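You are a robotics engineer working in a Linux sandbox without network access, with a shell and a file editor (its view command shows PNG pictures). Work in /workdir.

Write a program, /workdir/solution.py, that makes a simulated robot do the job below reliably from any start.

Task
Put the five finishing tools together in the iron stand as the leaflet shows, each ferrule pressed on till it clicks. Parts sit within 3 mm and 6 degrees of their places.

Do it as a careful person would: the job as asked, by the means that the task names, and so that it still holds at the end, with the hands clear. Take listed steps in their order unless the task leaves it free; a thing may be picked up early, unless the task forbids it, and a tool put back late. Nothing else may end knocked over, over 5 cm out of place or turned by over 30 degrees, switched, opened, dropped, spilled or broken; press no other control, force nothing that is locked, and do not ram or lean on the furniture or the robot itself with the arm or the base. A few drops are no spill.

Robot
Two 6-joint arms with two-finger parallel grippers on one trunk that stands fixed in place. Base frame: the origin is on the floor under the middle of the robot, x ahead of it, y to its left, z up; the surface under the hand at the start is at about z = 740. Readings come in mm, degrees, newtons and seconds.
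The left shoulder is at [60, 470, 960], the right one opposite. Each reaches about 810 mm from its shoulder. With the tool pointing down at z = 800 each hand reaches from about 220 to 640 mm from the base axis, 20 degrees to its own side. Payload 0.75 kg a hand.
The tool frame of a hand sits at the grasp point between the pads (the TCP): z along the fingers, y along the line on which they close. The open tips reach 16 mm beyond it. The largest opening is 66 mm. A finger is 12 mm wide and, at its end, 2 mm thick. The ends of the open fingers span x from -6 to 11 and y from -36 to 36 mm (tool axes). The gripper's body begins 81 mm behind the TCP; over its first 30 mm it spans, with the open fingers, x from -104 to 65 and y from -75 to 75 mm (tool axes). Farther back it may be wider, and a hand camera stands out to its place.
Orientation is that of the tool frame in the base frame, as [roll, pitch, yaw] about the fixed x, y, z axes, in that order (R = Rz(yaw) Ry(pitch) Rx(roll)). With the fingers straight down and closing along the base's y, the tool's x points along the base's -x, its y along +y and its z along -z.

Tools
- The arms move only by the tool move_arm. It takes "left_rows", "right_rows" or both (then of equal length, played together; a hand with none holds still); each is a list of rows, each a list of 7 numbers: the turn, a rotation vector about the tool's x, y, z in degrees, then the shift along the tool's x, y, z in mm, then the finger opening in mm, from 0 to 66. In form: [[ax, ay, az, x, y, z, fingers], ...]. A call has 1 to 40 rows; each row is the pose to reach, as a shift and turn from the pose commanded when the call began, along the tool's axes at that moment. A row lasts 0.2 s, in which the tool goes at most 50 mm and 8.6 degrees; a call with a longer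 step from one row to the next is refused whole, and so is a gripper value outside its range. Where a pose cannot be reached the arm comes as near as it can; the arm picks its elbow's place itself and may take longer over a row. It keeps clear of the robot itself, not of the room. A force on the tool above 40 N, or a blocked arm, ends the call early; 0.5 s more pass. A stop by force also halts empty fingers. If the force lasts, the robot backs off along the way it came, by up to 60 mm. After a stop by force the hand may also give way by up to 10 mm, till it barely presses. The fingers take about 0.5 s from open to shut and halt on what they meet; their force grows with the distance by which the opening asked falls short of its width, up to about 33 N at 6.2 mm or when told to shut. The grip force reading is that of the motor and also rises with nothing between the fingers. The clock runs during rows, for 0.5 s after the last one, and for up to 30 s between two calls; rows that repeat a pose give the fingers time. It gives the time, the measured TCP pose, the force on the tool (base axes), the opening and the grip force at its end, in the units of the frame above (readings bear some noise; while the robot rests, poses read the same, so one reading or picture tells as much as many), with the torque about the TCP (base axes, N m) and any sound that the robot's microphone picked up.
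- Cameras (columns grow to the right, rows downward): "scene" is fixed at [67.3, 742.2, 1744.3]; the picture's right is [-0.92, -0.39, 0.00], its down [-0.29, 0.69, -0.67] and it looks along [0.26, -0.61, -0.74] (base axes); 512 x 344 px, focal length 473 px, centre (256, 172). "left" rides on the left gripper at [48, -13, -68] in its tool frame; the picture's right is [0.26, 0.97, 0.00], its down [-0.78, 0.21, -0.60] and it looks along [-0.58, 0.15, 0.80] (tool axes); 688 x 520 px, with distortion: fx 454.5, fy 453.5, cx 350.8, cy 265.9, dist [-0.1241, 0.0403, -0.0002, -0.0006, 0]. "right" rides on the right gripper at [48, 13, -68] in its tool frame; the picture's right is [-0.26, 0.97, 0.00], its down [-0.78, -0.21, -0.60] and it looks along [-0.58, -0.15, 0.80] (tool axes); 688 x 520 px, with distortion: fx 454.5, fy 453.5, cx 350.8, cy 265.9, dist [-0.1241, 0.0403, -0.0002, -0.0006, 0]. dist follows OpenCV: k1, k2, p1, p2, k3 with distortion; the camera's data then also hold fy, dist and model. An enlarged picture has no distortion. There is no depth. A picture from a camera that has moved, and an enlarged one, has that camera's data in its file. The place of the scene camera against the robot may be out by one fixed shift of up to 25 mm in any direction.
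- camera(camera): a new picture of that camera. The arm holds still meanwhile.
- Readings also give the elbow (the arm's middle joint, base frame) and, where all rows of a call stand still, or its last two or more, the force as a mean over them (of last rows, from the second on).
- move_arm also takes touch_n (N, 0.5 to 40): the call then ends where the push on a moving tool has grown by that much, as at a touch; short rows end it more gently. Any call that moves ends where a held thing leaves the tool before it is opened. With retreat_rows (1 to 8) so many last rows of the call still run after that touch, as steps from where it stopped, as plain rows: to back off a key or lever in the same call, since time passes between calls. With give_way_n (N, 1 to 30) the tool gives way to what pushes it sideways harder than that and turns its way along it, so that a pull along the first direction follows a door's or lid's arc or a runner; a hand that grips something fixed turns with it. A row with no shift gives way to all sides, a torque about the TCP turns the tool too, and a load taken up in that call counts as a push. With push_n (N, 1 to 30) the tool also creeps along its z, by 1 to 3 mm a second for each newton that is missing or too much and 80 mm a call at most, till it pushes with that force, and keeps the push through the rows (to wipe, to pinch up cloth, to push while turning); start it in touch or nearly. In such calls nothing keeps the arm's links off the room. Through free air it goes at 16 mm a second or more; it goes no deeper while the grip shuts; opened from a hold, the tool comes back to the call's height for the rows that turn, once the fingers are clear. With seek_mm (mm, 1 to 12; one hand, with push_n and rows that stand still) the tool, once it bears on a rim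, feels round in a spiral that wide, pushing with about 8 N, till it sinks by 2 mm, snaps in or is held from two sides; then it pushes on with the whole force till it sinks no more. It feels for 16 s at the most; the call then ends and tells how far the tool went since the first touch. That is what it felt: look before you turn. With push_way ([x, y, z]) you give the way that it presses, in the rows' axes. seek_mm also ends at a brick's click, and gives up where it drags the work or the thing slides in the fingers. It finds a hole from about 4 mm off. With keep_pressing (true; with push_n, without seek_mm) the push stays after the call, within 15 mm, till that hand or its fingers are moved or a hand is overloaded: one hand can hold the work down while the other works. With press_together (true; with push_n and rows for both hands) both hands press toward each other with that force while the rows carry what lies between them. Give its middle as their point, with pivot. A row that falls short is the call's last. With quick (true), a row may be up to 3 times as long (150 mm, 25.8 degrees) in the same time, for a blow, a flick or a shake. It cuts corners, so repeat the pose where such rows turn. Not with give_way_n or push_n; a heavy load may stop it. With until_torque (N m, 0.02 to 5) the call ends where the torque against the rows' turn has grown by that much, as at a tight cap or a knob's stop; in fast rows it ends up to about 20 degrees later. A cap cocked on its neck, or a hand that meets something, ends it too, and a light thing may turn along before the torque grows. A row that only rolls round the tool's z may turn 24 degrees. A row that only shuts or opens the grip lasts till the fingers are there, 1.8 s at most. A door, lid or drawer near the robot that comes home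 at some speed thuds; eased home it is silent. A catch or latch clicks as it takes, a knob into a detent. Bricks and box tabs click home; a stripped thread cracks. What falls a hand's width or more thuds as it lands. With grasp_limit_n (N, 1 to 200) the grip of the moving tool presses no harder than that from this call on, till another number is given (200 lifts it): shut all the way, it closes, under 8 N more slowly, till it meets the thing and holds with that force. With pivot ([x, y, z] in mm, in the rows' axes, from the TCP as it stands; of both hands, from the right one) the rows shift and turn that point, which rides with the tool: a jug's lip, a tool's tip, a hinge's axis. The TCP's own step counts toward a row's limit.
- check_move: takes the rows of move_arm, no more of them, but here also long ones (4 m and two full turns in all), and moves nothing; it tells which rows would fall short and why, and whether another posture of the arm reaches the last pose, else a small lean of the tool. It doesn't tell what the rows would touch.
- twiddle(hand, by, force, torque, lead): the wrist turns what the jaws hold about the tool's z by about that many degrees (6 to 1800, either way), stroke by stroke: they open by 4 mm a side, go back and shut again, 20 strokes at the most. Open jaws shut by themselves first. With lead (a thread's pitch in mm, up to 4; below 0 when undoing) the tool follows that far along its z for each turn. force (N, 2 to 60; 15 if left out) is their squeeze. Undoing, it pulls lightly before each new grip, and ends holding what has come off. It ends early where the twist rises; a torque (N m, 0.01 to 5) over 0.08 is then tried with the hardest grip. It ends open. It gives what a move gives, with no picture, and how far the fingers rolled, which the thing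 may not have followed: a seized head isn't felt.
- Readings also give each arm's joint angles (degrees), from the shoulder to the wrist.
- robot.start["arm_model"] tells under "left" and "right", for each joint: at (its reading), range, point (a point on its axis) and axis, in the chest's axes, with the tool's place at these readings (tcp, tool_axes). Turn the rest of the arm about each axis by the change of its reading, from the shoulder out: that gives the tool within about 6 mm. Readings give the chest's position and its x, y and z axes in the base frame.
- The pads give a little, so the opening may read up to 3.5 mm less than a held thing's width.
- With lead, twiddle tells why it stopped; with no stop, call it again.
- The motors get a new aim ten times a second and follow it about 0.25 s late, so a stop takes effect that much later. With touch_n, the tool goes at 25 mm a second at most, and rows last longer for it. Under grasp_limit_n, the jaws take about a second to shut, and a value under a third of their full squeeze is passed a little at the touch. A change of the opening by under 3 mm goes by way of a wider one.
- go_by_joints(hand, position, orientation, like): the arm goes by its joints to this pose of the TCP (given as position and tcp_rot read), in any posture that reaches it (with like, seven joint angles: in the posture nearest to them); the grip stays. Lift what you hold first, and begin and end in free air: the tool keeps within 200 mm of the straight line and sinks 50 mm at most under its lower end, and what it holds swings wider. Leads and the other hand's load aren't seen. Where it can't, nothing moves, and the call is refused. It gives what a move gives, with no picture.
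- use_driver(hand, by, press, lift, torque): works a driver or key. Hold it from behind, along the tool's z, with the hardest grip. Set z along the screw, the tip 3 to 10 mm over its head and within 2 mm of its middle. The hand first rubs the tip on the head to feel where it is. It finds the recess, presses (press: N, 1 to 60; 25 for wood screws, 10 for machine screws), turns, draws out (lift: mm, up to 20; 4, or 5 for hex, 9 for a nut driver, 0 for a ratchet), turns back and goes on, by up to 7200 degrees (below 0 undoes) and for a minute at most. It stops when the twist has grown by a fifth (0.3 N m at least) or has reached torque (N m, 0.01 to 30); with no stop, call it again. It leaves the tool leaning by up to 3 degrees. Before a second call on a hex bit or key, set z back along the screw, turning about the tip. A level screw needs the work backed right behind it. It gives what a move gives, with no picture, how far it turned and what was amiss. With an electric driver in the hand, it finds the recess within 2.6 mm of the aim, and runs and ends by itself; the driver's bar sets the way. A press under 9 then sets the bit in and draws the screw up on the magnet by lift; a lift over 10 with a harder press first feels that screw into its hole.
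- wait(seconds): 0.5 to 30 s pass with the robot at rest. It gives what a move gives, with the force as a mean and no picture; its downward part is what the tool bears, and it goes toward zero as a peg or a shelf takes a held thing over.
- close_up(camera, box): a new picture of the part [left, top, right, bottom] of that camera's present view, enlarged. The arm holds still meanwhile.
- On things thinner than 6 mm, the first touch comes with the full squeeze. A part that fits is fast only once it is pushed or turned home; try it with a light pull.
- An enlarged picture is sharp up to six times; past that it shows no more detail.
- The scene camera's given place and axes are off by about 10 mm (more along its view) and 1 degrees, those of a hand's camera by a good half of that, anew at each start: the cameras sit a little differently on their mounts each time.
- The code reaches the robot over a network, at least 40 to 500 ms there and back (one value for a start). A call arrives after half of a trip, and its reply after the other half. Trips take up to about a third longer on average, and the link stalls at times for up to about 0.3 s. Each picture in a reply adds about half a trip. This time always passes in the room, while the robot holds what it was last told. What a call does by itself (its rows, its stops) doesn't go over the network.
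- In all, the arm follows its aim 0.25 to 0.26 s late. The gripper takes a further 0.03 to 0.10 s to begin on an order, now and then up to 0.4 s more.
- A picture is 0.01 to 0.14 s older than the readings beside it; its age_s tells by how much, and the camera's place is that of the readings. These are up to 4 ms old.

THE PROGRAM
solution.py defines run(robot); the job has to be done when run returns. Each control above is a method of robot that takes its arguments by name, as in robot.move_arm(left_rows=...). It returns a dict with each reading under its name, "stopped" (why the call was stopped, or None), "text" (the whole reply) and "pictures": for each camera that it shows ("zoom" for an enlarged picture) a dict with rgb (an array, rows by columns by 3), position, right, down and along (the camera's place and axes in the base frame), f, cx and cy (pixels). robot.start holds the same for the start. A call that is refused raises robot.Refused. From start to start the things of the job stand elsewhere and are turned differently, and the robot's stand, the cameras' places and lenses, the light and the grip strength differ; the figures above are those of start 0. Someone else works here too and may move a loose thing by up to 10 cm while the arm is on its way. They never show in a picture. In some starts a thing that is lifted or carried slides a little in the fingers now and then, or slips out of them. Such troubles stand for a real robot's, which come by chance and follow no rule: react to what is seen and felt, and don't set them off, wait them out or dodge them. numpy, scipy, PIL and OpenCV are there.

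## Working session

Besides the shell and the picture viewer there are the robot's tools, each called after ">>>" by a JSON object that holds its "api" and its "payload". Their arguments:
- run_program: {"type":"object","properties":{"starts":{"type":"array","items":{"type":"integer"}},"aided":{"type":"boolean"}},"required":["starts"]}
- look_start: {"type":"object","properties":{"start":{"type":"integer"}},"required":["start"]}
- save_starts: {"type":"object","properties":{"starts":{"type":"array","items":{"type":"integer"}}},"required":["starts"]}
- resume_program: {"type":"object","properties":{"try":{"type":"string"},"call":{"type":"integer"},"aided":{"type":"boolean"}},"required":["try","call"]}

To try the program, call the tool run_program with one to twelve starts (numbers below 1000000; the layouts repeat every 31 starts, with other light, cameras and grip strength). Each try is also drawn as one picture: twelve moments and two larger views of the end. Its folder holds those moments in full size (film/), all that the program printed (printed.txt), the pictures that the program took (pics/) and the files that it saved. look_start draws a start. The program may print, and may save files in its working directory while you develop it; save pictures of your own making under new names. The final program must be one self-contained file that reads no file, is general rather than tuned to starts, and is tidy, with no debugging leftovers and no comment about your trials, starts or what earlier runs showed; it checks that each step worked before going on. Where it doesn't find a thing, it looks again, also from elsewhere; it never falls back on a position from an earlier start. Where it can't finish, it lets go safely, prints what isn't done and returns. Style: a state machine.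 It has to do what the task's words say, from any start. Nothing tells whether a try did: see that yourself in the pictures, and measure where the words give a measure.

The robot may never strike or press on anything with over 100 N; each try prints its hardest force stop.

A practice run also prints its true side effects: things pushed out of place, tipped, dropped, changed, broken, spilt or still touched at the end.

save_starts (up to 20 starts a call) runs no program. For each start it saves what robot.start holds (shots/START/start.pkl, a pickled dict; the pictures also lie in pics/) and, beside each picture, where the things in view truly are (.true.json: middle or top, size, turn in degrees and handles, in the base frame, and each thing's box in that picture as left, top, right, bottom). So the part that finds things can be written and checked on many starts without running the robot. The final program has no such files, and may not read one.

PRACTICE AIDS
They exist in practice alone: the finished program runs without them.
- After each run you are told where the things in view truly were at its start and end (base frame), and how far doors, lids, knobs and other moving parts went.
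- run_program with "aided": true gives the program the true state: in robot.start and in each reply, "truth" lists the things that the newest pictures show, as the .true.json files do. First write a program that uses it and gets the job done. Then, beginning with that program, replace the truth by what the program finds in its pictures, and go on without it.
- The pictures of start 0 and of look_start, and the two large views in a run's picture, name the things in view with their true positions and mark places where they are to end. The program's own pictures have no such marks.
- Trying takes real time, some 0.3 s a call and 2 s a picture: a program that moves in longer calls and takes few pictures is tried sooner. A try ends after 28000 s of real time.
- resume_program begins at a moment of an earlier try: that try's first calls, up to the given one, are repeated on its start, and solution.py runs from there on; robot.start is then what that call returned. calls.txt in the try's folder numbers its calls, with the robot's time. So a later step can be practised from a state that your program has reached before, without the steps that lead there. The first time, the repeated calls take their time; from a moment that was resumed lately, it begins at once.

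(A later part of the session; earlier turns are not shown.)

>>> {"api": "run_program", "payload": {"starts": [0]}}

```text
start 0: the program ran to its end; ended at 4 s after 12 calls; force stops 0; side effects: none; picture: runs/003_start0/film.png
truly, at the start (base frame, mm): iron tool stand middle [510.0, 30.0, 757.0], turned -90.0 degrees; red handle middle [580.0, 164.0, 785.0], turned -111.0 degrees; star head middle [327.0, -52.0, 749.0], turned -35.0 degrees; yellow handle middle [334.0, -1.0, 785.0], turned -89.0 degrees; ring head middle [419.0, 197.0, 748.0], turned 107.0 degrees; green handle middle [312.0, 218.0, 785.0], turned -180.0 degrees; bar head middle [287.0, -138.0, 746.0], turned 52.0 degrees; blue handle middle [572.0, 49.0, 785.0], turned 55.0 degrees; cross head middle [377.0, 131.0, 748.0], turned -113.0 degrees; white handle middle [420.0, 28.0, 785.0], turned 95.0 degrees; triangle head middle [342.0, -215.0, 750.0], turned 169.0 degrees; ferrule middle [398.0, 68.0, 747.0], turned 90.0 degrees; ferrule middle [570.0, 117.0, 747.0], turned -118.0 degrees; ferrule middle [547.0, 274.0, 747.0], turned 27.0 degrees; ferrule middle [369.0, 219.0, 747.0], turned -4.0 degrees; ferrule middle [415.0, -51.0, 747.0], turned -62.0 degrees
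truly, at the end (base frame, mm): iron tool stand middle [510.0, 30.0, 757.0], turned -90.0 degrees; red handle middle [580.0, 164.0, 785.0], turned -111.0 degrees; star head middle [327.0, -52.0, 749.0], turned -35.0 degrees; ring head middle [419.0, 197.0, 748.0], turned 107.0 degrees; green handle middle [312.0, 218.0, 785.0], turned -180.0 degrees; blue handle middle [572.0, 49.0, 785.0], turned 55.0 degrees; cross head middle [377.0, 131.0, 748.0], turned -113.0 degrees; white handle middle [420.0, 28.0, 785.0], turned 95.0 degrees; triangle head middle [342.0, -215.0, 750.0], turned 169.0 degrees; ferrule middle [398.0, 68.0, 747.0], turned 90.0 degrees; ferrule middle [570.0, 117.0, 747.0], turned -118.0 degrees; ferrule middle [547.0, 274.0, 747.0], turned 27.0 degrees; ferrule middle [369.0, 219.0, 747.0], turned -4.0 degrees; ferrule middle [415.0, -51.0, 747.0], turned -62.0 degrees; tool leaflet middle [682.0, 30.0, 887.0], turned -90.0 degrees; head block middle [500.0, -170.0, 754.0], turned -90.0 degrees
8, 1265.5]
right joints allow a turn about the tool's z of: [140.0, -210.0]
chest position: [0.0, 0.0, 960.0]
chest axes: [[1.0, 0.0, 0.0], [0.0, 1.0, 0.0], [0.0, 0.0, 1.0]] []
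every row is in reach
time: 3.3
left_position: [431.9, 52.6, 998.7]
left_tcp_rot: [179.4, 24.1, 180.0]
left_ft_force: [-7.9, 12.8, -4.0]
left_ft_torque: [0.09, 0.21, -0.08]
left_grip_width: 66.0
left_grasp_force: 0.0
left_joint angles: [55.3, 32.2, 0.0, 58.0, -20.5, 76.9, 57.8]
left_elbow: [179.6, 297.5, 1183.1]
right_position: [299.7, -296.5, 1047.9]
right_tcp_rot: [179.6, -0.2, 179.9]
right_ft_force: [5.9, 5.4, 2.6]
right_ft_torque: [0.01, -0.06, -0.07]
right_grip_width: 66.1
right_grasp_force: 0.2
right_joint angles: [35.6, -12.0, 0.0, 105.4, 0.5, 86.5, 35.6]
right_elbow: [56.1, -472.1, 1266.7]
left joints allow a turn about the tool's z of: [230.0, -110.0]
chest position: [0.0, 0.0, 960.0]
chest axes: [[1.0, 0.0, 0.0], [0.0, 1.0, 0.0], [0.0, 0.0, 1.0]] []
taken dict_keys(['stopped', 'text', 'taken', 'pictures'])
1.49 times; it has an f, cx and cy of its own
{'position': array([ 360.7,   38.7, 1041.6]), 'right': array([-0.2386,  0.9663, -0.0966]), 'down': array([0.4601, 0.2001, 0.865 ]), 'along': array([ 0.8551,  0.162 , -0.4924]), 'f': 675.8, 'cx': 344.8, 'cy': 211.1, 'age_s': 0.047, 'rgb': (516, 688, 3)}
3.01 times; it has an f, cx and cy of its own
{'position': array([ 360.6,   38.7, 1041.8]), 'right': array([-0.2388,  0.9662, -0.0976]), 'down': array([0.4596, 0.2009, 0.8652]), 'along': array([ 0.8554,  0.1617, -0.492 ]), 'f': 1366.9, 'cx': 690.0, 'cy': 425.5, 'age_s': 0.027, 'rgb': (516, 688, 3)}
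3.00 times; it has an f, cx and cy of its own
{'position': array([ 360.6,   38.7, 1041.8]), 'right': array([-0.2387,  0.9662, -0.0978]), 'down': array([0.4594, 0.201 , 0.8652]), 'along': array([ 0.8556,  0.1617, -0.4918]), 'f': 1365.3, 'cx': 2.4, 'cy': 425.6, 'age_s': 0.051, 'rgb': (516, 688, 3)}
2.94 times; it has an f, cx and cy of its own
{'position': array([ 360.6,   38.7, 1041.8]), 'right': array([-0.2387,  0.9662, -0.0978]), 'down': array([0.4593, 0.2011, 0.8653]), 'along': array([ 0.8556,  0.1616, -0.4917]), 'f': 1337.9, 'cx': 686.3, 'cy': -85.9, 'age_s': 0.028, 'rgb': (516, 688, 3)}
2.94 times; it has an f, cx and cy of its own
{'position': array([ 360.6,   38.7, 1041.8]), 'right': array([-0.2387,  0.9662, -0.0979]), 'down': array([0.4592, 0.2011, 0.8653]), 'along': array([ 0.8556,  0.1616, -0.4917]), 'f': 1335.8, 'cx': 6.0, 'cy': -85.8, 'age_s': 0.028, 'rgb': (516, 688, 3)}
```

```bash
cd /workdir; ls -R runs/003_start0 | head -60; head -c 1500 runs/003_start0/printed.txt; cat runs/003_start0/calls.txt
```

```text
runs/003_start0:
calls.txt
film
film.png
pics
printed.txt
solution.py

runs/003_start0/film:
00_0s.png
01_0s.png
02_0s.png
03_4s.png
04_4s.png
05_4s.png
06_4s.png
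07_4s.png
08_4s.png
09_4s.png
10_4s.png
11_4s.png

runs/003_start0/pics:
000_left.json
000_left.png
000_right.json
000_right.png
000_scene.json
000_scene.png
005_left.json
005_left.png
006_zoom.json
006_zoom.png
007_zoom.json
007_zoom.png
008_zoom.json
008_zoom.png
009_zoom.json
009_zoom.png
010_zoom.json
010_zoom.png
011_scene.json
011_scene.png
012_zoom.json
012_zoom.png
/workdir/runs/003_start0 ['.link', 'solution.py', 'printed.txt', 'pics'] True 3.13.15 (main, Aug  5 2026, 12:25:43) [GCC 15.3.0] 2
['Refused', 'start']
every row is in reach
time: 1.7
left_position: [310.6, 169.6, 1076.0]
left_tcp_rot: [178.9, -0.9, 179.8]
left_ft_force: [-1.2, 1.6, -1.5]
left_ft_torque: [-0.09, -0.04, -0.01]
left_grip_width: 66.0
left_grasp_force: 0.2
left_joint angles: [50.1, 7.3, 0.0, 77.8, 0.0, 96.3, 49.9]
left_elbow: [120.0, 393.7, 1251.2]
right_position: [300.8, -295.6, 1048.0]
right_tcp_rot: [179.5, -0.1, 179.8]
right_ft_force: [5.4, 5.1, 2.7]
right_ft_torque: [0.04, -0.08, -0.08]
right_grip_width: 66.1
right_grasp_force: 0.0
right_joint angles: [35.6, -11.7, 0.0, 105.2, 0.5, 86.4, 35.8]
right_elbow: [58.4, -472.8, 1265.5]
right joints allow a turn about the tool's z of: [140.0, -210.0]
chest position: [0.0, 0.0, 960.0]
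chest axes: [[1.0, 0.0, 0.0], [0.0, 1.0, 0.0], [0.0, 0.0, 1.0]] []
every row is in reach
time: 3.3
left_position: [431.9, 52.6, 998.7]
left_tcp_rot: [179.4, 24.1, 180.0]
left_ft_force: [-7.9, 12.8, -4.0]
left_ft_torque: [0.09, 0.21, -0.08]
left_grip_width: 66.0
left_grasp_force: 0.0
left_joint angles: [55.3, 32.2, 0.0, 58.0, -20.5, 76.9, 57.8]
left_elbow: [179.6, 297.5, 1183.1]
right_position: [299.7, -296.5, 1047.9]
right_tcp_rot: [179.6, -0.2, 179.9]
right_ft_force: [5.9, 5.4, 2.6]
right_ft_torque: [0.01, -0.06, -0.07]
right_grip_width: 66.1
right_grasp_force: 0.2
right_joint angles: [35.6, -12.0, 0.0, 105.4, 0.5, 86.5, 35.6]
right_el1 0.1 s check_move
2 1.7 s move_arm
3 1.8 s check_move
4 3.3 s move_arm
5 3.4 s camera
6 3.5 s close_up
7 3.5 s close_up
8 3.6 s close_up
9 3.7 s close_up
10 3.8 s close_up
11 3.9 s camera
12 4.0 s close_up
```

View /workdir/runs/003_start0/pics/005_left.png

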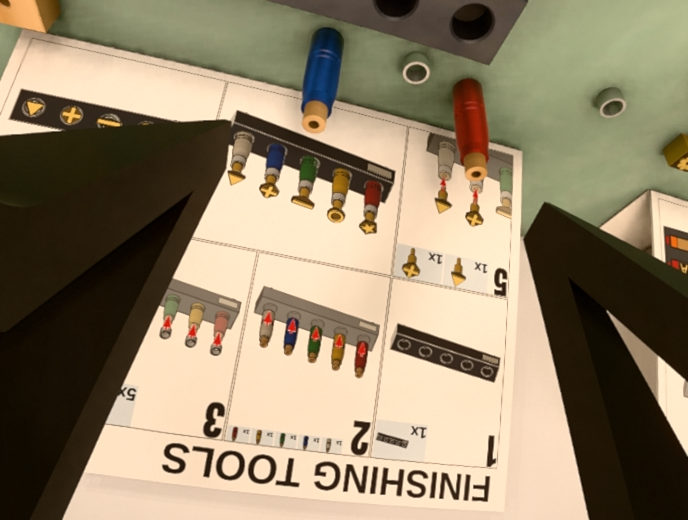

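View /workdir/runs/003_start0/film.png

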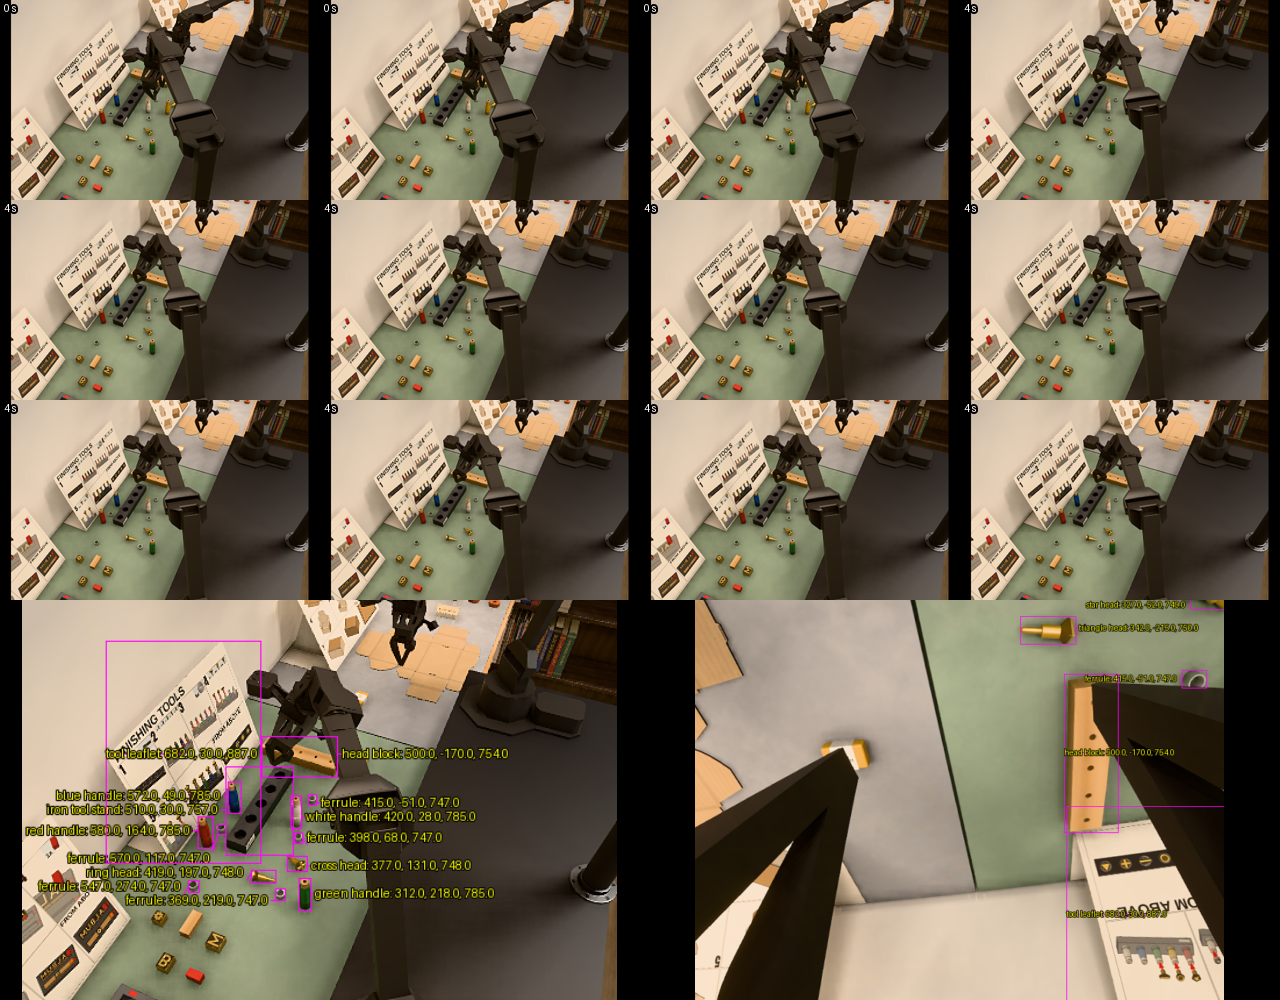

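```bash
cd /workdir; mkdir -p dev; cat > dev/base.py <<'EOF'
import numpy as np, pickle, cv2
from scipy.spatial.transform import Rotation as Rot
def Rm(rpy): return Rot.from_euler('xyz',rpy,degrees=True).as_matrix()
def Rx(a): return Rot.from_euler('x',a,degrees=True).as_matrix()
def Ry(a): return Rot.from_euler('y',a,degrees=True).as_matrix()
def Rz(a): return Rot.from_euler('z',a,degrees=True).as_matrix()
DOWN=Rm([180,0,180])
class Simple:
    def __init__(s,robot):
        s.robot=robot; st=robot.start
        s.cmd={h:(np.array(st[h+'_position']),Rm(st[h+'_tcp_rot'])) for h in('left','right')}
        s.g={h:min(66,max(0,st[h+'_grip_width'])) for h in ('left','right')}
        s.last=st
    def go(s,h,p,R=None,g=None,step=40,hold=0,**kw):
        p0,R0=s.cmd[h]
        if R is None: R=R0
        if g is None: g=s.g[h]
        s.g[h]=g
        rv=Rot.from_matrix(R0.T@R).as_rotvec(degrees=True); d=R0.T@(np.array(p)-p0)
        n=int(max(np.linalg.norm(rv)/7,np.linalg.norm(d)/step))+1
        rows=[[*(rv*k/n),*(d*k/n),g] for k in range(1,n+1)]
        rows+=[rows[-1]]*hold
        r=s.robot.move_arm(**{h+'_rows':[[float(x) for x in q] for q in rows]},**kw); s.cmd[h]=(np.array(p,float),R)
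        s.last=r
        return r
def brief(r,h):
    return f"t={r['time']} p={r[h+'_position']} rot={r[h+'_tcp_rot']} F={r[h+'_ft_force']} T={r[h+'_ft_torque']} w={r[h+'_grip_width']} gf={r[h+'_grasp_force']} q={r[h+'_joint angles']} stop={r['stopped']}"
def project(pic,P):
    P=np.atleast_2d(P)-pic['position']
    c=np.stack([P@pic['right'],P@pic['down'],P@pic['along']],1)
    x=c[:,:2]/c[:,2:]
    if 'dist' in pic:
        k1,k2,p1,p2,k3=pic['dist']; r2=(x**2).sum(1); a,b=x[:,0],x[:,1]
        g=1+k1*r2+k2*r2**2+k3*r2**3
        x=np.stack([a*g+2*p1*a*b+p2*(r2+2*a*a),b*g+p1*(r2+2*b*b)+2*p2*a*b],1)
    return np.stack([x[:,0]*pic['f']+pic['cx'],x[:,1]*pic.get('fy',pic['f'])+pic['cy']],1)
EOF
cat > solution.py <<'EOF'
import sys; sys.path.insert(0,'/workdir/dev')
from base import *
def run(robot):
    S=Simple(robot)
    S.go('right',[300,-300,1050],DOWN)
    out=[]
    for y in (120,20,-70):
        r=S.go('left',[450,y,1000],Ry(-25)@DOWN,hold=2)
        r=robot.camera(camera='left'); out.append(r)
        for b in ([200,90,520,330],[200,270,520,510]):
            out.append(robot.close_up(camera='left',box=b))
    print(out[0].get('truth'))
    pickle.dump(out,open('out.pkl','wb'))
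EOF
```

```text
(no output)
```

>>> {"api": "run_program", "payload": {"starts": [2], "aided": true}}

```text
start 2: the program ran to its end; ended at 9 s after 13 calls; force stops 0; side effects: none; picture: runs/004_start2/film.png
truly, at the start (base frame, mm): iron tool stand middle [514.0, 38.0, 757.0], turned -91.0 degrees; red handle middle [449.0, 114.0, 785.0], turned -64.0 degrees; star head middle [606.0, -228.0, 749.0], turned -5.0 degrees; yellow handle middle [578.0, 224.0, 785.0], turned -41.0 degrees; ring head middle [257.0, -13.0, 748.0], turned 12.0 degrees; green handle middle [448.0, 230.0, 785.0], turned -108.0 degrees; bar head middle [569.0, -128.0, 746.0], turned -97.0 degrees; blue handle middle [429.0, 169.0, 785.0], turned -84.0 degrees; cross head middle [376.0, -31.0, 748.0], turned 176.0 degrees; white handle middle [415.0, 65.0, 785.0], turned 73.0 degrees; triangle head middle [509.0, -227.0, 750.0], turned 61.0 degrees; ferrule middle [339.0, 53.0, 747.0], turned -171.0 degrees; ferrule middle [580.0, 107.0, 747.0], turned -154.0 degrees; ferrule middle [377.0, 286.0, 747.0], turned -133.0 degrees; ferrule middle [358.0, -267.0, 747.0], turned -116.0 degrees; ferrule middle [375.0, 119.0, 747.0], turned -133.0 degrees
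truly, at the end (base frame, mm): iron tool stand middle [514.0, 38.0, 757.0], turned -91.0 degrees; red handle middle [449.0, 114.0, 785.0], turned -64.0 degrees; star head middle [606.0, -228.0, 749.0], turned -5.0 degrees; yellow handle middle [578.0, 224.0, 785.0], turned -41.0 degrees; ring head middle [257.0, -13.0, 748.0], turned 12.0 degrees; green handle middle [448.0, 230.0, 785.0], turned -108.0 degrees; bar head middle [569.0, -128.0, 746.0], turned -97.0 degrees; blue handle middle [429.0, 169.0, 785.0], turned -84.0 degrees; cross head middle [376.0, -31.0, 748.0], turned 176.0 degrees; white handle middle [415.0, 65.0, 785.0], turned 73.0 degrees; triangle head middle [509.0, -227.0, 750.0], turned 61.0 degrees; ferrule middle [339.0, 53.0, 747.0], turned -171.0 degrees; ferrule middle [580.0, 107.0, 747.0], turned -154.0 degrees; ferrule middle [377.0, 286.0, 747.0], turned -133.0 degrees; ferrule middle [358.0, -267.0, 747.0], turned -116.0 degrees; ferrule middle [375.0, 119.0, 747.0], turned -133.0 degrees
[{'name': 'iron tool stand', 'centre': [514.0, 38.0, 757.0], 'size': [250.0, 48.0, 34.0], 'yaw': -91.0, 'tilt': 0, 'foot_top_z': [740.0, 774.0]}, {'name': 'red handle', 'centre': [449.0, 114.0, 785.0], 'size': [24.0, 24.0, 90.0], 'yaw': -64.0, 'tilt': 0, 'foot_top_z': [740.0, 830.0]}, {'name': 'star head', 'centre': [606.0, -228.0, 749.0], 'size': [27.0, 26.0, 51.0], 'yaw': -5.0, 'tilt': 79, 'foot_top_z': [731.0, 767.0]}, {'name': 'yellow handle', 'centre': [578.0, 224.0, 785.0], 'size': [24.0, 24.0, 90.0], 'yaw': -41.0, 'tilt': 0, 'foot_top_z': [740.0, 830.0]}, {'name': 'ring head', 'centre': [257.0, -13.0, 748.0], 'size': [25.0, 25.0, 51.0], 'yaw': 12.0, 'tilt': 78, 'foot_top_z': [728.0, 768.0]}, {'name': 'green handle', 'centre': [448.0, 230.0,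 785.0], 'size': [24.0, 24.0, 90.0], 'yaw': -108.0, 'tilt': 0, 'foot_top_z': [740.0, 830.0]}, {'name': 'bar head', 'centre': [569.0, -128.0, 746.0], 'size': [32.0, 13.0, 51.0], 'yaw': -97.0, 'tilt': 90, 'foot_top_z': [738.0, 755.0]}, {'name': 'blue handle', 'centre': [429.0, 169.0, 785.0], 'size': [24.0, 24.0, 90.0], 'yaw': -84.0, 'tilt': 0, 'foot_top_z': [740.0, 830.0]}, {'name': 'cross head', 'centre': [376.0, -31.0, 748.0], 'size': [26.0, 26.0, 51.0], 'yaw': 176.0, 'tilt': 77, 'foot_top_z': [730.0, 767.0]}, {'name': 'white handle', 'centre': [415.0, 65.0, 785.0], 'size': [24.0, 24.0, 90.0], 'yaw': 73.0, 'tilt': 0, 'foot_top_z': [740.0, 830.0]}, {'name': 'triangle head', 'centre': [509.0, -227.0, 750.0], 'size': [26.0, 23.0, 51.0], 'yaw': 61.0, 'tilt': 87, 'foot_top_z': [737.0, 763.0]}, {'name': 'ferrule', 'centre': [339.0, 53.0, 747.0], 'size': [20.0, 19.0, 14.0], 'yaw': -171.0, 'tilt': 0, 'foot_top_z': [740.0, 753.0]}, {'name': 'ferrule', 'centre': [580.0, 107.0, 747.0], 'size': [20.0, 19.0, 14.0], 'yaw': -154.0, 'tilt': 0, 'foot_top_z': [740.0, 753.0]}, {'name': 'ferrule', 'centre': [377.0, 286.0, 747.0], 'size': [20.0, 19.0, 14.0], 'yaw': -133.0, 'tilt': 0, 'foot_top_z': [740.0, 753.0]}, {'name': 'ferrule', 'centre': [358.0, -267.0, 747.0], 'size': [20.0, 19.0, 14.0], 'yaw': -116.0, 'tilt': 0, 'foot_top_z': [740.0, 753.0]}, {'name': 'ferrule', 'centre': [375.0, 119.0, 747.0], 'size': [20.0, 19.0, 14.0], 'yaw': -133.0, 'tilt': 0, 'foot_top_z': [740.0, 753.0]}]
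```

```bash
cd /workdir; python3 -c "
import pickle,cv2,numpy as np
o=pickle.load(open('runs/004_start2/out.pkl','rb'))
z=[r['pictures']['zoom']['rgb'][::-1,::-1,::-1] for r in o if 'zoom' in r['pictures']]
print([a.shape for a in z])
z=[cv2.resize(a,(688,516)) for a in z]
cv2.imwrite('tmp/a.png',np.vstack([np.hstack(z[1::2]),np.hstack(z[0::2])]))
"
```

```text
[(516, 688, 3), (516, 688, 3), (516, 688, 3), (516, 688, 3), (516, 688, 3), (516, 688, 3)]
```

View /workdir/tmp/a.png

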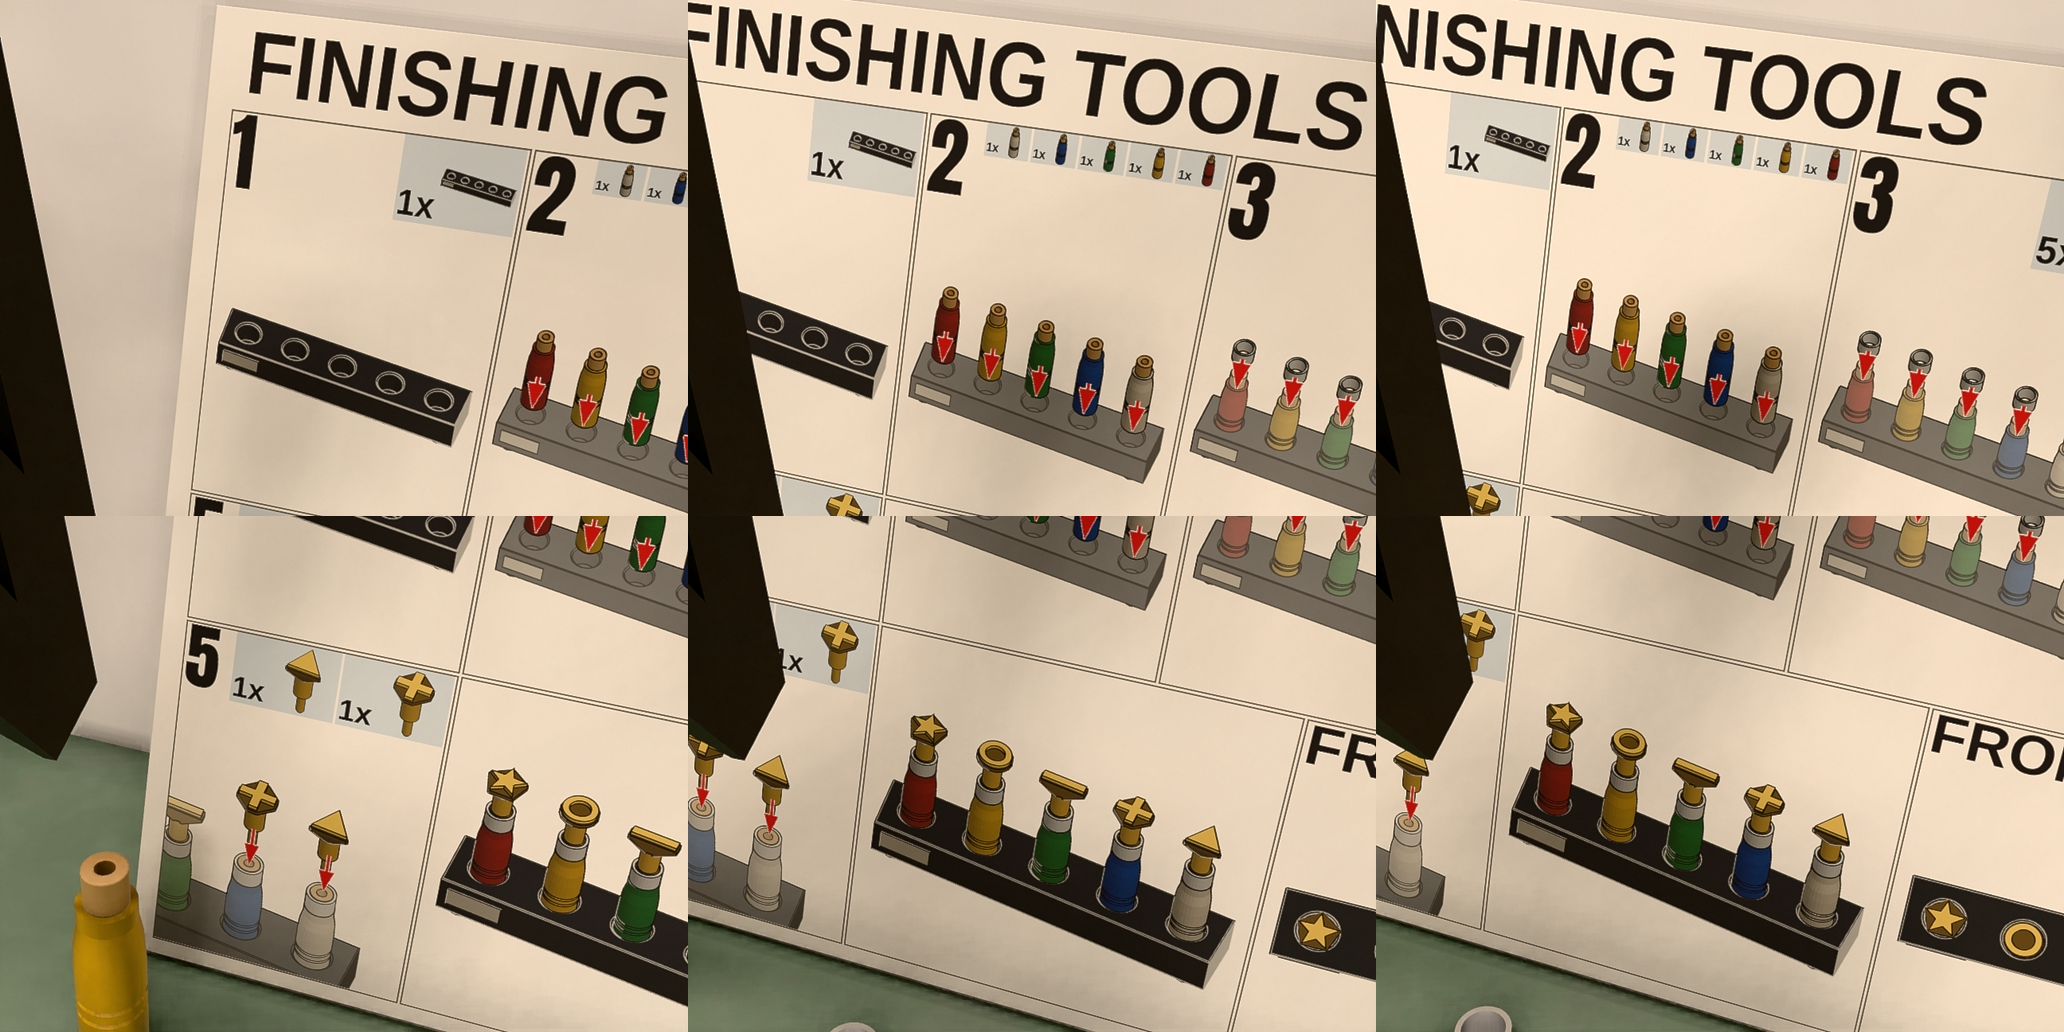

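```bash
cd /workdir; cat > dev/stats.py <<'EOF'
import json,pickle,numpy as np,cv2
L={}
for s in range(31):
    t={}
    for c in ['scene','left','right']:
        for o in json.load(open(f'/workdir/shots/{s}/pics/000_{c}.true.json'))['things']:
            t[(o['name'],tuple(o['centre']))]=o
    L[s]=list(t.values())
pickle.dump(L,open('/workdir/dev/layouts.pkl','wb'))
im=np.full((1000,1500,3),255,np.uint8)
def P(x,y): return (int(750-y*1.5),int(1100-x*1.5))
for s in L:
    for o in L[s]:
        x,y,z=o['centre']; n=o['name']
        if 'stand' in n:
            a=np.radians(o['yaw']); d=np.array([np.cos(a),np.sin(a)])*96
            cv2.line(im,P(x-d[0],y-d[1]),P(x+d[0],y+d[1]),(0,0,0),1)
        else:
            c=(0,0,255) if 'handle' in n else (0,160,200) if 'head' in n else (160,160,160)
            cv2.circle(im,P(x,y),5,c,-1)
for sy in (470,-470):
    for r in (600,650,700,750): cv2.circle(im,P(60,sy),int(r*1.5),(255,0,0),1)
for x in range(100,800,100): cv2.putText(im,str(x),P(x,480),0,0.6,(0,0,0))
for y in range(-400,500,100): cv2.putText(im,str(y),P(80,y),0,0.6,(0,0,0))
cv2.imwrite('/workdir/tmp/a.png',cv2.resize(im,None,fx=.7,fy=.7,interpolation=cv2.INTER_AREA))
import collections
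D=collections.defaultdict(collections.Counter)
for s in L:
    for o in L[s]: D[o['name']][(o['tilt'],o['centre'][2],tuple(o['size']))]+=1
for k in D: print(k,dict(D[k]))
# nearest neighbour spacing
m=[]
for s in L:
    Q=[(o['name'],np.array(o['centre'][:2])) for o in L[s] if 'stand' not in o['name']]
    m.append(min((round(np.linalg.norm(a[1]-b[1])),a[0],b[0]) for i,a in enumerate(Q) for b in Q[:i]))
print(m)
EOF
python3 dev/stats.py
```

```text
iron tool stand {(0, 757.0, (250.0, 48.0, 34.0)): 31}
red handle {(0, 785.0, (24.0, 24.0, 90.0)): 31}
star head {(79, 749.0, (27.0, 26.0, 51.0)): 31}
yellow handle {(0, 785.0, (24.0, 24.0, 90.0)): 31}
ring head {(78, 748.0, (25.0, 25.0, 51.0)): 30, (77, 748.0, (25.0, 25.0, 51.0)): 1}
green handle {(0, 785.0, (24.0, 24.0, 90.0)): 31}
bar head {(90, 746.0, (32.0, 13.0, 51.0)): 29, (36, 762.0, (32.0, 13.0, 51.0)): 1, (106, 750.0, (32.0, 13.0, 51.0)): 1}
blue handle {(0, 785.0, (24.0, 24.0, 90.0)): 31}
cross head {(77, 748.0, (26.0, 26.0, 51.0)): 29, (78, 748.0, (26.0, 26.0, 51.0)): 2}
white handle {(0, 785.0, (24.0, 24.0, 90.0)): 31}
triangle head {(87, 750.0, (26.0, 23.0, 51.0)): 31}
ferrule {(0, 747.0, (20.0, 19.0, 14.0)): 154}
letter m type {(0, 752.0, (29.0, 30.0, 23.0)): 1}
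[(46, 'ferrule', 'white handle'), (54, 'ferrule', 'star head'), (59, 'blue handle', 'red handle'), (40, 'ferrule', 'ferrule'), (61, 'blue handle', 'red handle'), (45, 'ferrule', 'white handle'), (47, 'white handle', 'blue handle'), (32, 'ferrule', 'bar head'), (54, 'ferrule', 'ferrule'), (48, 'ferrule', 'bar head'), (40, 'ferrule', 'yellow handle'), (48, 'ferrule', 'ferrule'), (43, 'ferrule', 'green handle'), (50, 'ferrule', 'green handle'), (50, 'green handle', 'red handle'), (62, 'white handle', 'star head'), (53, 'bar head', 'ring head'), (45, 'ferrule', 'white handle'), (66, 'ring head', 'yellow handle'), (48, 'ferrule', 'blue handle'), (52, 'ring head', 'star head'), (46, 'ferrule', 'ferrule'), (53, 'ferrule', 'yellow handle'), (49, 'ferrule', 'ferrule'), (45, 'ferrule', 'ferrule'), (55, 'blue handle', 'green handle'), (62, 'ferrule', 'triangle head'), (62, 'ferrule', 'blue handle'), (40, 'triangle head', 'ring head'), (55, 'ferrule', 'red handle'), (39, 'ferrule', 'ferrule')]
```

View /workdir/tmp/a.png

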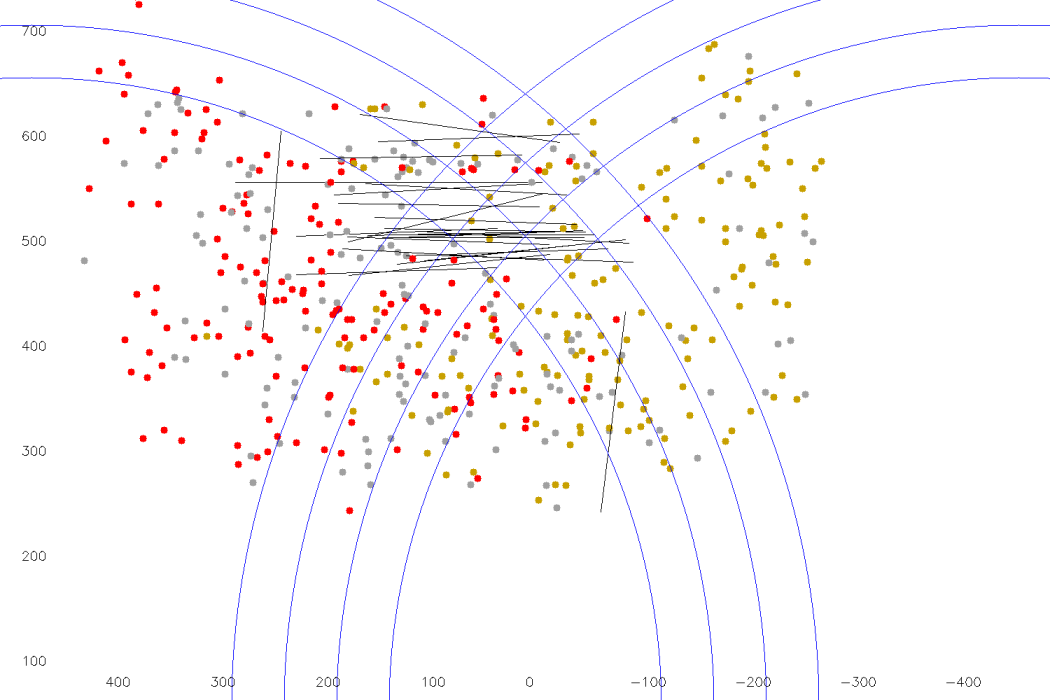

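```bash
cd /workdir; cat > dev/kin0.py <<'EOF'
import pickle,numpy as np,sys
sys.path.insert(0,'/workdir/dev')
from base import *
np.set_printoptions(precision=2,suppress=True,linewidth=200)
for s in range(0,40,3):
    d=pickle.load(open(f'/workdir/shots/{s}/start.pkl','rb'))
    for h in ('left','right'):
        m=d['arm_model'][h]
        # unwind to zero readings
        pts=np.array(m['point']);ax=np.array(m['axis']);tcp=np.array(m['tcp']);T=np.array(m['tool_axes']).T
        for j in range(7):
            if j==2: continue
            R=Rot.from_rotvec(-np.radians(m['at'][j])*ax[j]/np.linalg.norm(ax[j])).as_matrix()
            pts[j+1:]=(pts[j+1:]-pts[j])@R.T+pts[j]; ax[j+1:]=ax[j+1:]@R.T; tcp=R@(tcp-pts[j])+pts[j]; T=R@T
        pic=d['pictures'][h]; Rt=Rm(d[h+'_tcp_rot'])
        if s==0: print(pts,ax,T)
        print(s,h,d['chest position'],pts[1],pts[3],pts[5],tcp,'cam',Rt.T@(pic['position']-d[h+'_position']),Rt.T@pic['along'],pic['f'],pic['cx'],pic['cy'],pic['dist'][:2],pic['rgb'].shape)
import pickle
L=pickle.load(open('/workdir/dev/layouts.pkl','rb'))
for s in L:
    for o in L[s]:
        if o['name']=='bar head' and o['tilt']!=90: print(s,o)
EOF
python3 dev/kin0.py
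```

```text
[[ 60.   470.   -48.1 ]
 [ 60.   470.     0.  ]
 [ 60.   470.     0.  ]
 [119.5  470.01 300.01]
 [119.48 469.98 500.02]
 [119.48 470.   600.06]
 [119.45 469.97 704.79]] [[ 0.  0. -1.]
 [ 0.  1.  0.]
 [ 0.  0.  0.]
 [ 0.  1. -0.]
 [ 0.  0. -1.]
 [ 0.  1.  0.]
 [ 0.  0. -1.]] [[ 1.  0. -0.]
 [-0.  1. -0.]
 [ 0.  0.  1.]]
0 left [0.0, 0.0, 960.0] [ 60. 470.   0.] [119.5  470.01 300.01] [119.48 470.   600.06] [119.39 470.   799.81] cam [ 48.31 -12.8  -68.14] [-0.58  0.15  0.8 ] 454.5 350.8 265.9 [-0.12  0.04] (520, 688, 3)
[[  60.   -470.    -48.  ]
 [  60.   -470.     -0.  ]
 [  60.   -470.     -0.  ]
 [ 119.61 -470.    299.99]
 [ 119.65 -469.96  499.96]
 [ 119.62 -470.01  599.94]
 [ 119.59 -469.98  704.66]] [[ 0.  0.  1.]
 [-0.  1.  0.]
 [ 0.  0.  0.]
 [-0.  1. -0.]
 [ 0. -0.  1.]
 [-0.  1.  0.]
 [ 0. -0.  1.]] [[ 1. -0. -0.]
 [ 0.  1. -0.]
 [ 0.  0.  1.]]
0 right [0.0, 0.0, 960.0] [  60. -470.   -0.] [ 119.61 -470.    299.99] [ 119.62 -470.01  599.94] [ 119.55 -470.    799.68] cam [ 48.    11.78 -67.85] [-0.58 -0.15  0.8 ] 454.5 350.8 265.9 [-0.12  0.04] (520, 688, 3)
3 left [0.0, -0.1, 959.9] [ 60. 470.   0.] [119.57 470.01 300.01] [119.57 469.95 599.97] [119.54 470.   799.72] cam [ 47.98 -12.05 -68.43] [-0.58  0.15  0.8 ] 454.5 350.8 265.9 [-0.12  0.04] (520, 688, 3)
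3 right [0.0, -0.1, 959.9] [  60. -470.    0.] [ 119.52 -469.98  300.01] [ 119.56 -470.04  600.01] [ 119.54 -470.    799.66] cam [ 48.51  13.03 -67.86] [-0.58 -0.15  0.8 ] 454.5 350.8 265.9 [-0.12  0.04] (520, 688, 3)
6 left [-0.0, 0.0, 960.0] [ 60. 470.   0.] [119.56 469.96 300.01] [119.55 469.99 599.99] [119.46 470.02 799.73] cam [ 46.01 -12.12 -68.32] [-0.58  0.15  0.8 ] 454.5 350.8 265.9 [-0.12  0.04] (520, 688, 3)
6 right [-0.0, 0.0, 960.0] [  60. -470.    0.] [ 119.58 -470.01  300.03] [ 119.64 -470.04  599.98] [ 119.65 -470.07  799.73] cam [ 46.62  13.24 -67.86] [-0.58 -0.15  0.8 ] 454.5 350.8 265.9 [-0.12  0.04] (520, 688, 3)
9 left [0.0, 0.1, 960.1] [ 60. 470.   0.] [119.56 469.99 299.95] [119.52 470.   599.96] [119.4  469.95 799.7 ] cam [ 48.93 -12.91 -68.33] [-0.58  0.15  0.8 ] 454.5 350.8 265.9 [-0.12  0.04] (520, 688, 3)
9 right [0.0, 0.1, 960.1] [  60. -470.   -0.] [ 119.58 -470.    300.  ] [ 119.56 -469.97  600.01] [ 119.5  -470.05  799.76] cam [ 48.55  11.64 -68.13] [-0.58 -0.15  0.8 ] 454.5 350.8 265.9 [-0.12  0.04] (520, 688, 3)
12 left [0.1, -0.0, 960.0] [ 60. 470.   0.] [119.57 470.04 300.02] [119.58 469.99 599.96] [119.5 470.  799.7] cam [ 48.73 -12.21 -68.32] [-0.58  0.15  0.8 ] 454.5 350.8 265.9 [-0.12  0.04] (520, 688, 3)
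12 right [0.1, -0.0, 960.0] [  60. -470.    0.] [ 119.55 -470.02  300.01] [ 119.54 -469.96  600.03] [ 119.56 -470.02  799.78] cam [ 48.54  12.25 -68.04] [-0.58 -0.15  0.8 ] 454.5 350.8 265.9 [-0.12  0.04] (520, 688, 3)
15 left [-0.1, 0.1, 960.1] [ 60. 470.   0.] [119.58 470.03 300.  ] [119.57 469.96 600.  ] [119.58 469.99 799.74] cam [ 48.69 -12.6  -68.22] [-0.57  0.15  0.8 ] 454.5 350.8 265.9 [-0.12  0.04] (520, 688, 3)
15 right [-0.1, 0.1, 960.1] [  60. -470.    0.] [ 119.53 -469.99  300.  ] [ 119.62 -470.    599.97] [ 119.53 -470.02  799.72] cam [ 48.26  11.86 -68.03] [-0.58 -0.15  0.8 ] 454.5 350.8 265.9 [-0.12  0.04] (520, 688, 3)
18 left [0.1, 0.0, 960.1] [ 60. 470.  -0.] [119.52 469.95 300.  ] [119.56 470.01 600.03] [119.42 469.99 799.68] cam [ 46.09 -12.86 -68.47] [-0.58  0.15  0.8 ] 454.5 350.8 265.9 [-0.12  0.04] (520, 688, 3)
18 right [0.1, 0.0, 960.1] [  60. -470.    0.] [ 119.57 -470.02  300.05] [ 119.64 -469.99  599.99] [ 119.57 -469.98  799.65] cam [ 46.51  13.07 -68.3 ] [-0.58 -0.15  0.8 ] 454.5 350.8 265.9 [-0.12  0.04] (520, 688, 3)
21 left [0.2, 0.1, 960.2] [ 60. 470.   0.] [119.58 469.98 299.97] [119.53 469.98 599.98] [119.52 469.99 799.73] cam [ 48.83 -13.21 -68.33] [-0.58  0.15  0.8 ] 454.5 350.8 265.9 [-0.12  0.04] (520, 688, 3)
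21 right [0.2, 0.1, 960.2] [  60. -470.    0.] [ 119.54 -470.04  299.97] [ 119.48 -470.06  599.98] [ 119.36 -470.01  799.72] cam [ 48.19  11.8  -67.91] [-0.58 -0.15  0.8 ] 454.5 350.8 265.9 [-0.12  0.04] (520, 688, 3)
24 left [-0.1, 0.1, 960.1] [ 60. 470.   0.] [119.58 469.96 299.99] [119.59 470.   599.96] [119.5  470.   799.71] cam [ 46.11 -12.87 -68.4 ] [-0.58  0.15  0.8 ] 454.5 350.8 265.9 [-0.12  0.04] (520, 688, 3)
24 right [-0.1, 0.1, 960.1] [  60. -470.    0.] [ 119.6  -469.98  299.96] [ 119.56 -469.97  599.96] [ 119.47 -470.01  799.7 ] cam [ 46.37  13.29 -68.14] [-0.58 -0.15  0.8 ] 454.5 350.8 265.9 [-0.12  0.04] (520, 688, 3)
27 left [0.1, 0.0, 960.2] [ 60. 470.  -0.] [119.54 469.95 300.03] [119.55 470.02 600.04] [119.53 469.96 799.78] cam [ 46.99 -13.5  -68.21] [-0.58  0.15  0.8 ] 454.5 350.8 265.9 [-0.12  0.04] (520, 688, 3)
27 right [0.1, 0.0, 960.2] [  60. -470.    0.] [ 119.57 -469.95  299.97] [ 119.58 -470.03  600.03] [ 119.56 -470.05  799.79] cam [ 46.45  12.22 -67.81] [-0.58 -0.15  0.8 ] 454.5 350.8 265.9 [-0.12  0.04] (520, 688, 3)
30 left [-0.0, -0.0, 960.0] [ 60. 470.   0.] [119.52 469.99 299.96] [119.4  469.95 599.96] [119.32 470.06 799.7 ] cam [ 46.88 -13.25 -66.22] [-0.58  0.15  0.8 ] 454.5 350.8 265.9 [-0.12  0.04] (520, 688, 3)
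30 right [-0.0, -0.0, 960.0] [  60. -470.    0.] [ 119.59 -470.02  299.98] [ 119.61 -469.94  599.94] [ 119.5  -470.    799.68] cam [ 47.47  11.58 -67.92] [-0.58 -0.15  0.8 ] 454.5 350.8 265.9 [-0.12  0.04] (520, 688, 3)
33 left [0.1, -0.0, 960.0] [ 60. 470.   0.] [119.61 470.   300.  ] [119.63 470.02 599.99] [119.53 469.99 799.75] cam [ 47.68 -13.85 -68.07] [-0.58  0.15  0.8 ] 454.5 350.8 265.9 [-0.12  0.04] (520, 688, 3)
33 right [0.1, -0.0, 960.0] [  60. -470.    0.] [ 119.6  -469.98  299.97] [ 119.53 -470.01  599.99] [ 119.53 -470.02  799.75] cam [ 47.28  11.66 -67.96] [-0.58 -0.15  0.8 ] 454.5 350.8 265.9 [-0.12  0.04] (520, 688, 3)
36 left [-0.2, 0.0, 960.0] [ 60. 470.   0.] [119.57 470.05 300.03] [119.62 470.03 600.03] [119.6  469.99 799.77] cam [ 48.97 -12.17 -68.29] [-0.58  0.15  0.8 ] 454.5 350.8 265.9 [-0.12  0.04] (520, 688, 3)
36 right [-0.2, 0.0, 960.0] [  60. -470.    0.] [ 119.53 -470.01  299.98] [ 119.52 -470.    599.96] [ 119.5  -470.02  799.71] cam [ 48.56  12.57 -67.84] [-0.58 -0.15  0.8 ] 454.5 350.8 265.9 [-0.12  0.04] (520, 688, 3)
39 left [0.0, -0.1, 960.0] [ 60. 470.  -0.] [119.59 469.97 299.96] [119.53 470.   599.98] [119.48 470.06 799.72] cam [ 47.15 -12.32 -66.41] [-0.58  0.15  0.8 ] 454.5 350.8 265.9 [-0.12  0.04] (520, 688, 3)
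39 right [0.0, -0.1, 960.0] [  60. -470.    0.] [ 119.57 -470.    300.06] [ 119.62 -469.98  600.01] [ 119.6  -469.99  799.76] cam [ 48.06  11.95 -67.95] [-0.58 -0.15  0.8 ] 454.5 350.8 265.9 [-0.12  0.04] (520, 688, 3)
1 {'name': 'bar head', 'centre': [573.0, -135.0, 762.0], 'size': [32.0, 13.0, 51.0], 'yaw': 45.0, 'tilt': 36, 'foot_top_z': [731.0, 792.0], 'box': [371, 270, 402, 298]}
7 {'name': 'bar head', 'centre': [293.0, -132.0, 750.0], 'size': [32.0, 13.0, 51.0], 'yaw': -171.0, 'tilt': 106, 'foot_top_z': [737.0, 763.0], 'box': [313, 26, 377, 77]}
```

```bash
cd /workdir; cat >> dev/base.py <<'EOF'
SH={'left':np.array([60.,470,960]),'right':np.array([60.,-470,960])}
SG={'left':-1,'right':1}
LO=np.array([-175,-104,2,-175,-105,-175.]);HI=np.array([175,70,178,175,126,175.])
def q6(r,h): q=r[h+'_joint angles']; return np.array([q[0],q[1],*q[3:]])
def fk(h,q):
    s=SG[h]
    R=Rz(s*q[0])@Ry(q[1]); p=SH[h]+R@[59.55,0,300]
    R=R@Ry(q[2]); p=p+R@[0,0,300]
    R=R@Rz(s*q[3])@Ry(q[4])@Rz(s*q[5]); p=p+R@[0,0,199.73]
    return p,R
def ik(h,p,R):
    s=SG[h]; w=np.array(p)-R[:,2]*199.73-SH[h]
    a=np.degrees(np.arctan2(w[1],w[0])); r=np.hypot(w[0],w[1]); d=np.hypot(r,w[2])
    U=np.hypot(59.55,300); off=np.degrees(np.arctan2(59.55,300))
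    c=(d*d-U*U-300**2)/(2*U*300)
    if abs(c)>1: return None
    e=np.degrees(np.arccos(c))
    up=np.degrees(np.arctan2(r,w[2])-np.arctan2(300*np.sin(np.radians(e)),U+300*c))
    q2=up-off; q3=e+off
    M=(Rz(a)@Ry(q2+q3)).T@R
    b=np.degrees(np.arccos(np.clip(M[2,2],-1,1)))
    q4=np.degrees(np.arctan2(M[1,2],M[0,2])); q7=np.degrees(np.arctan2(M[2,1],-M[2,0]))
    return np.array([s*a,q2,q3,s*q4,b,s*q7])
def tool(h,p,tilt,az=0,roll=0):
    d=np.array(p)-SH[h]; a=np.degrees(np.arctan2(d[1],d[0]))+az
    return Rz(a)@Ry(-tilt)@DOWN@Rz(roll)
CAMP={'left':np.array([48,-13,-68.]),'right':np.array([48,13,-68.])}
CAMA={'left':np.array([-.58,.15,.8]),'right':np.array([-.58,-.15,.8])}
def look(h,target,dist,tilt,az=0,roll=0):
    R=tool(h,target,tilt,az,roll)
    return np.array(target)-R@(CAMP[h]+dist*CAMA[h]),R
def zoomat(robot,h,pic,P,half):
    u=project(pic,P)[0]; z=(np.array(P)-pic['position'])@pic['along']; r=max(half*pic['f']/z,43)
    H,W=pic['rgb'].shape[:2]
    b=[u[0]-r*4/3,u[1]-r,u[0]+r*4/3,u[1]+r]
    dx=max(0,-b[0])-max(0,b[2]-W); dy=max(0,-b[1])-max(0,b[3]-H)
    return robot.close_up(camera=h,box=[int(b[0]+dx),int(b[1]+dy),int(b[2]+dx),int(b[3]+dy)])
EOF
cat > tmp/t.py <<'EOF'
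import sys; sys.path.insert(0,'/workdir/dev')
from base import *
np.set_printoptions(precision=1,suppress=True,linewidth=200)
d=pickle.load(open('/workdir/shots/0/start.pkl','rb'))
for h in SH:
    p,R=fk(h,q6(d,h)); print(p,d[h+'_position'],ik(h,p,R),q6(d,h))
for h,T in (('left',[419,197,748]),('left',[510,30,774]),('right',[510,30,774]),('right',[342,-215,750]),('right',[690,-80,880])):
  for tilt in (-35,0,30):
    p,R=look(h,T,250,tilt); print(h,T,tilt,p,ik(h,p,R))
EOF
python3 tmp/t.py
```

```text
[ 310.9  169.4 1075.9] [310.7, 169.1, 1075.9] [50.1  7.3 77.8  0.1 96.2 49.9] [50.1  7.3 77.8  0.1 96.2 49.9]
[ 332.2 -117.2  980.8] [332.2, -117.4, 980.6] [52.3 18.8 79.7  0.1 82.7 52.1] [52.3 18.8 79.7  0.1 82.7 52.1]
left [419, 197, 748] -35 [401.2 179.8 911.8] [ 39.7  48.7  48.5   1.6 117.7   2.8]
left [419, 197, 748] 0 [327.  236.2 880. ] [ 41.2   9.  114.9  -0.   56.1   4. ]
left [419, 197, 748] 30 [284.8 268.3 813.8] [  44.2    2.5  151.8 -139.9    5.4  146. ]
left [510, 30, 774] -35 [490.2  15.1 937.8] None
left [510, 30, 774] 0 [423.5  80.3 906. ] [47.  39.5 59.7 -0.  80.8  2.6]
left [510, 30, 774] 30 [385.6 117.4 839.8] [ 48.1  20.9 112.6  -6.4  16.7   9.4]
right [510, 30, 774] -35 [489.3  43.6 937.8] None
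right [510, 30, 774] 0 [426.9 -25.7 906. ] [50.4 53.5 33.6  0.  92.9  2.4]
right [510, 30, 774] 30 [391.4 -65.1 839.8] [ 51.3  27.  101.7  -4.5  21.4   7.1]
right [342, -215, 750] -35 [ 322.8 -199.3  913.8] [ 45.   32.2  78.2   1.7 104.6   2.8]
right [342, -215, 750] 0 [ 253.6 -261.9  882. ] [ 47.1  -2.8 129.9   0.   52.9   4.9]
right [342, -215, 750] 30 [ 214.3 -297.4  815.8] [  52.8   -8.1  165.4 -141.9    8.6  151.5]
right [690, -80, 880] -35 [ 673.9  -61.1 1043.8] None
right [690, -80, 880] 0 [ 594.6 -110.2 1012. ] None
right [690, -80, 880] 30 [ 549.6 -138.1  945.8] [34.6 29.7 74.2 -2.  46.1  3.8]
```

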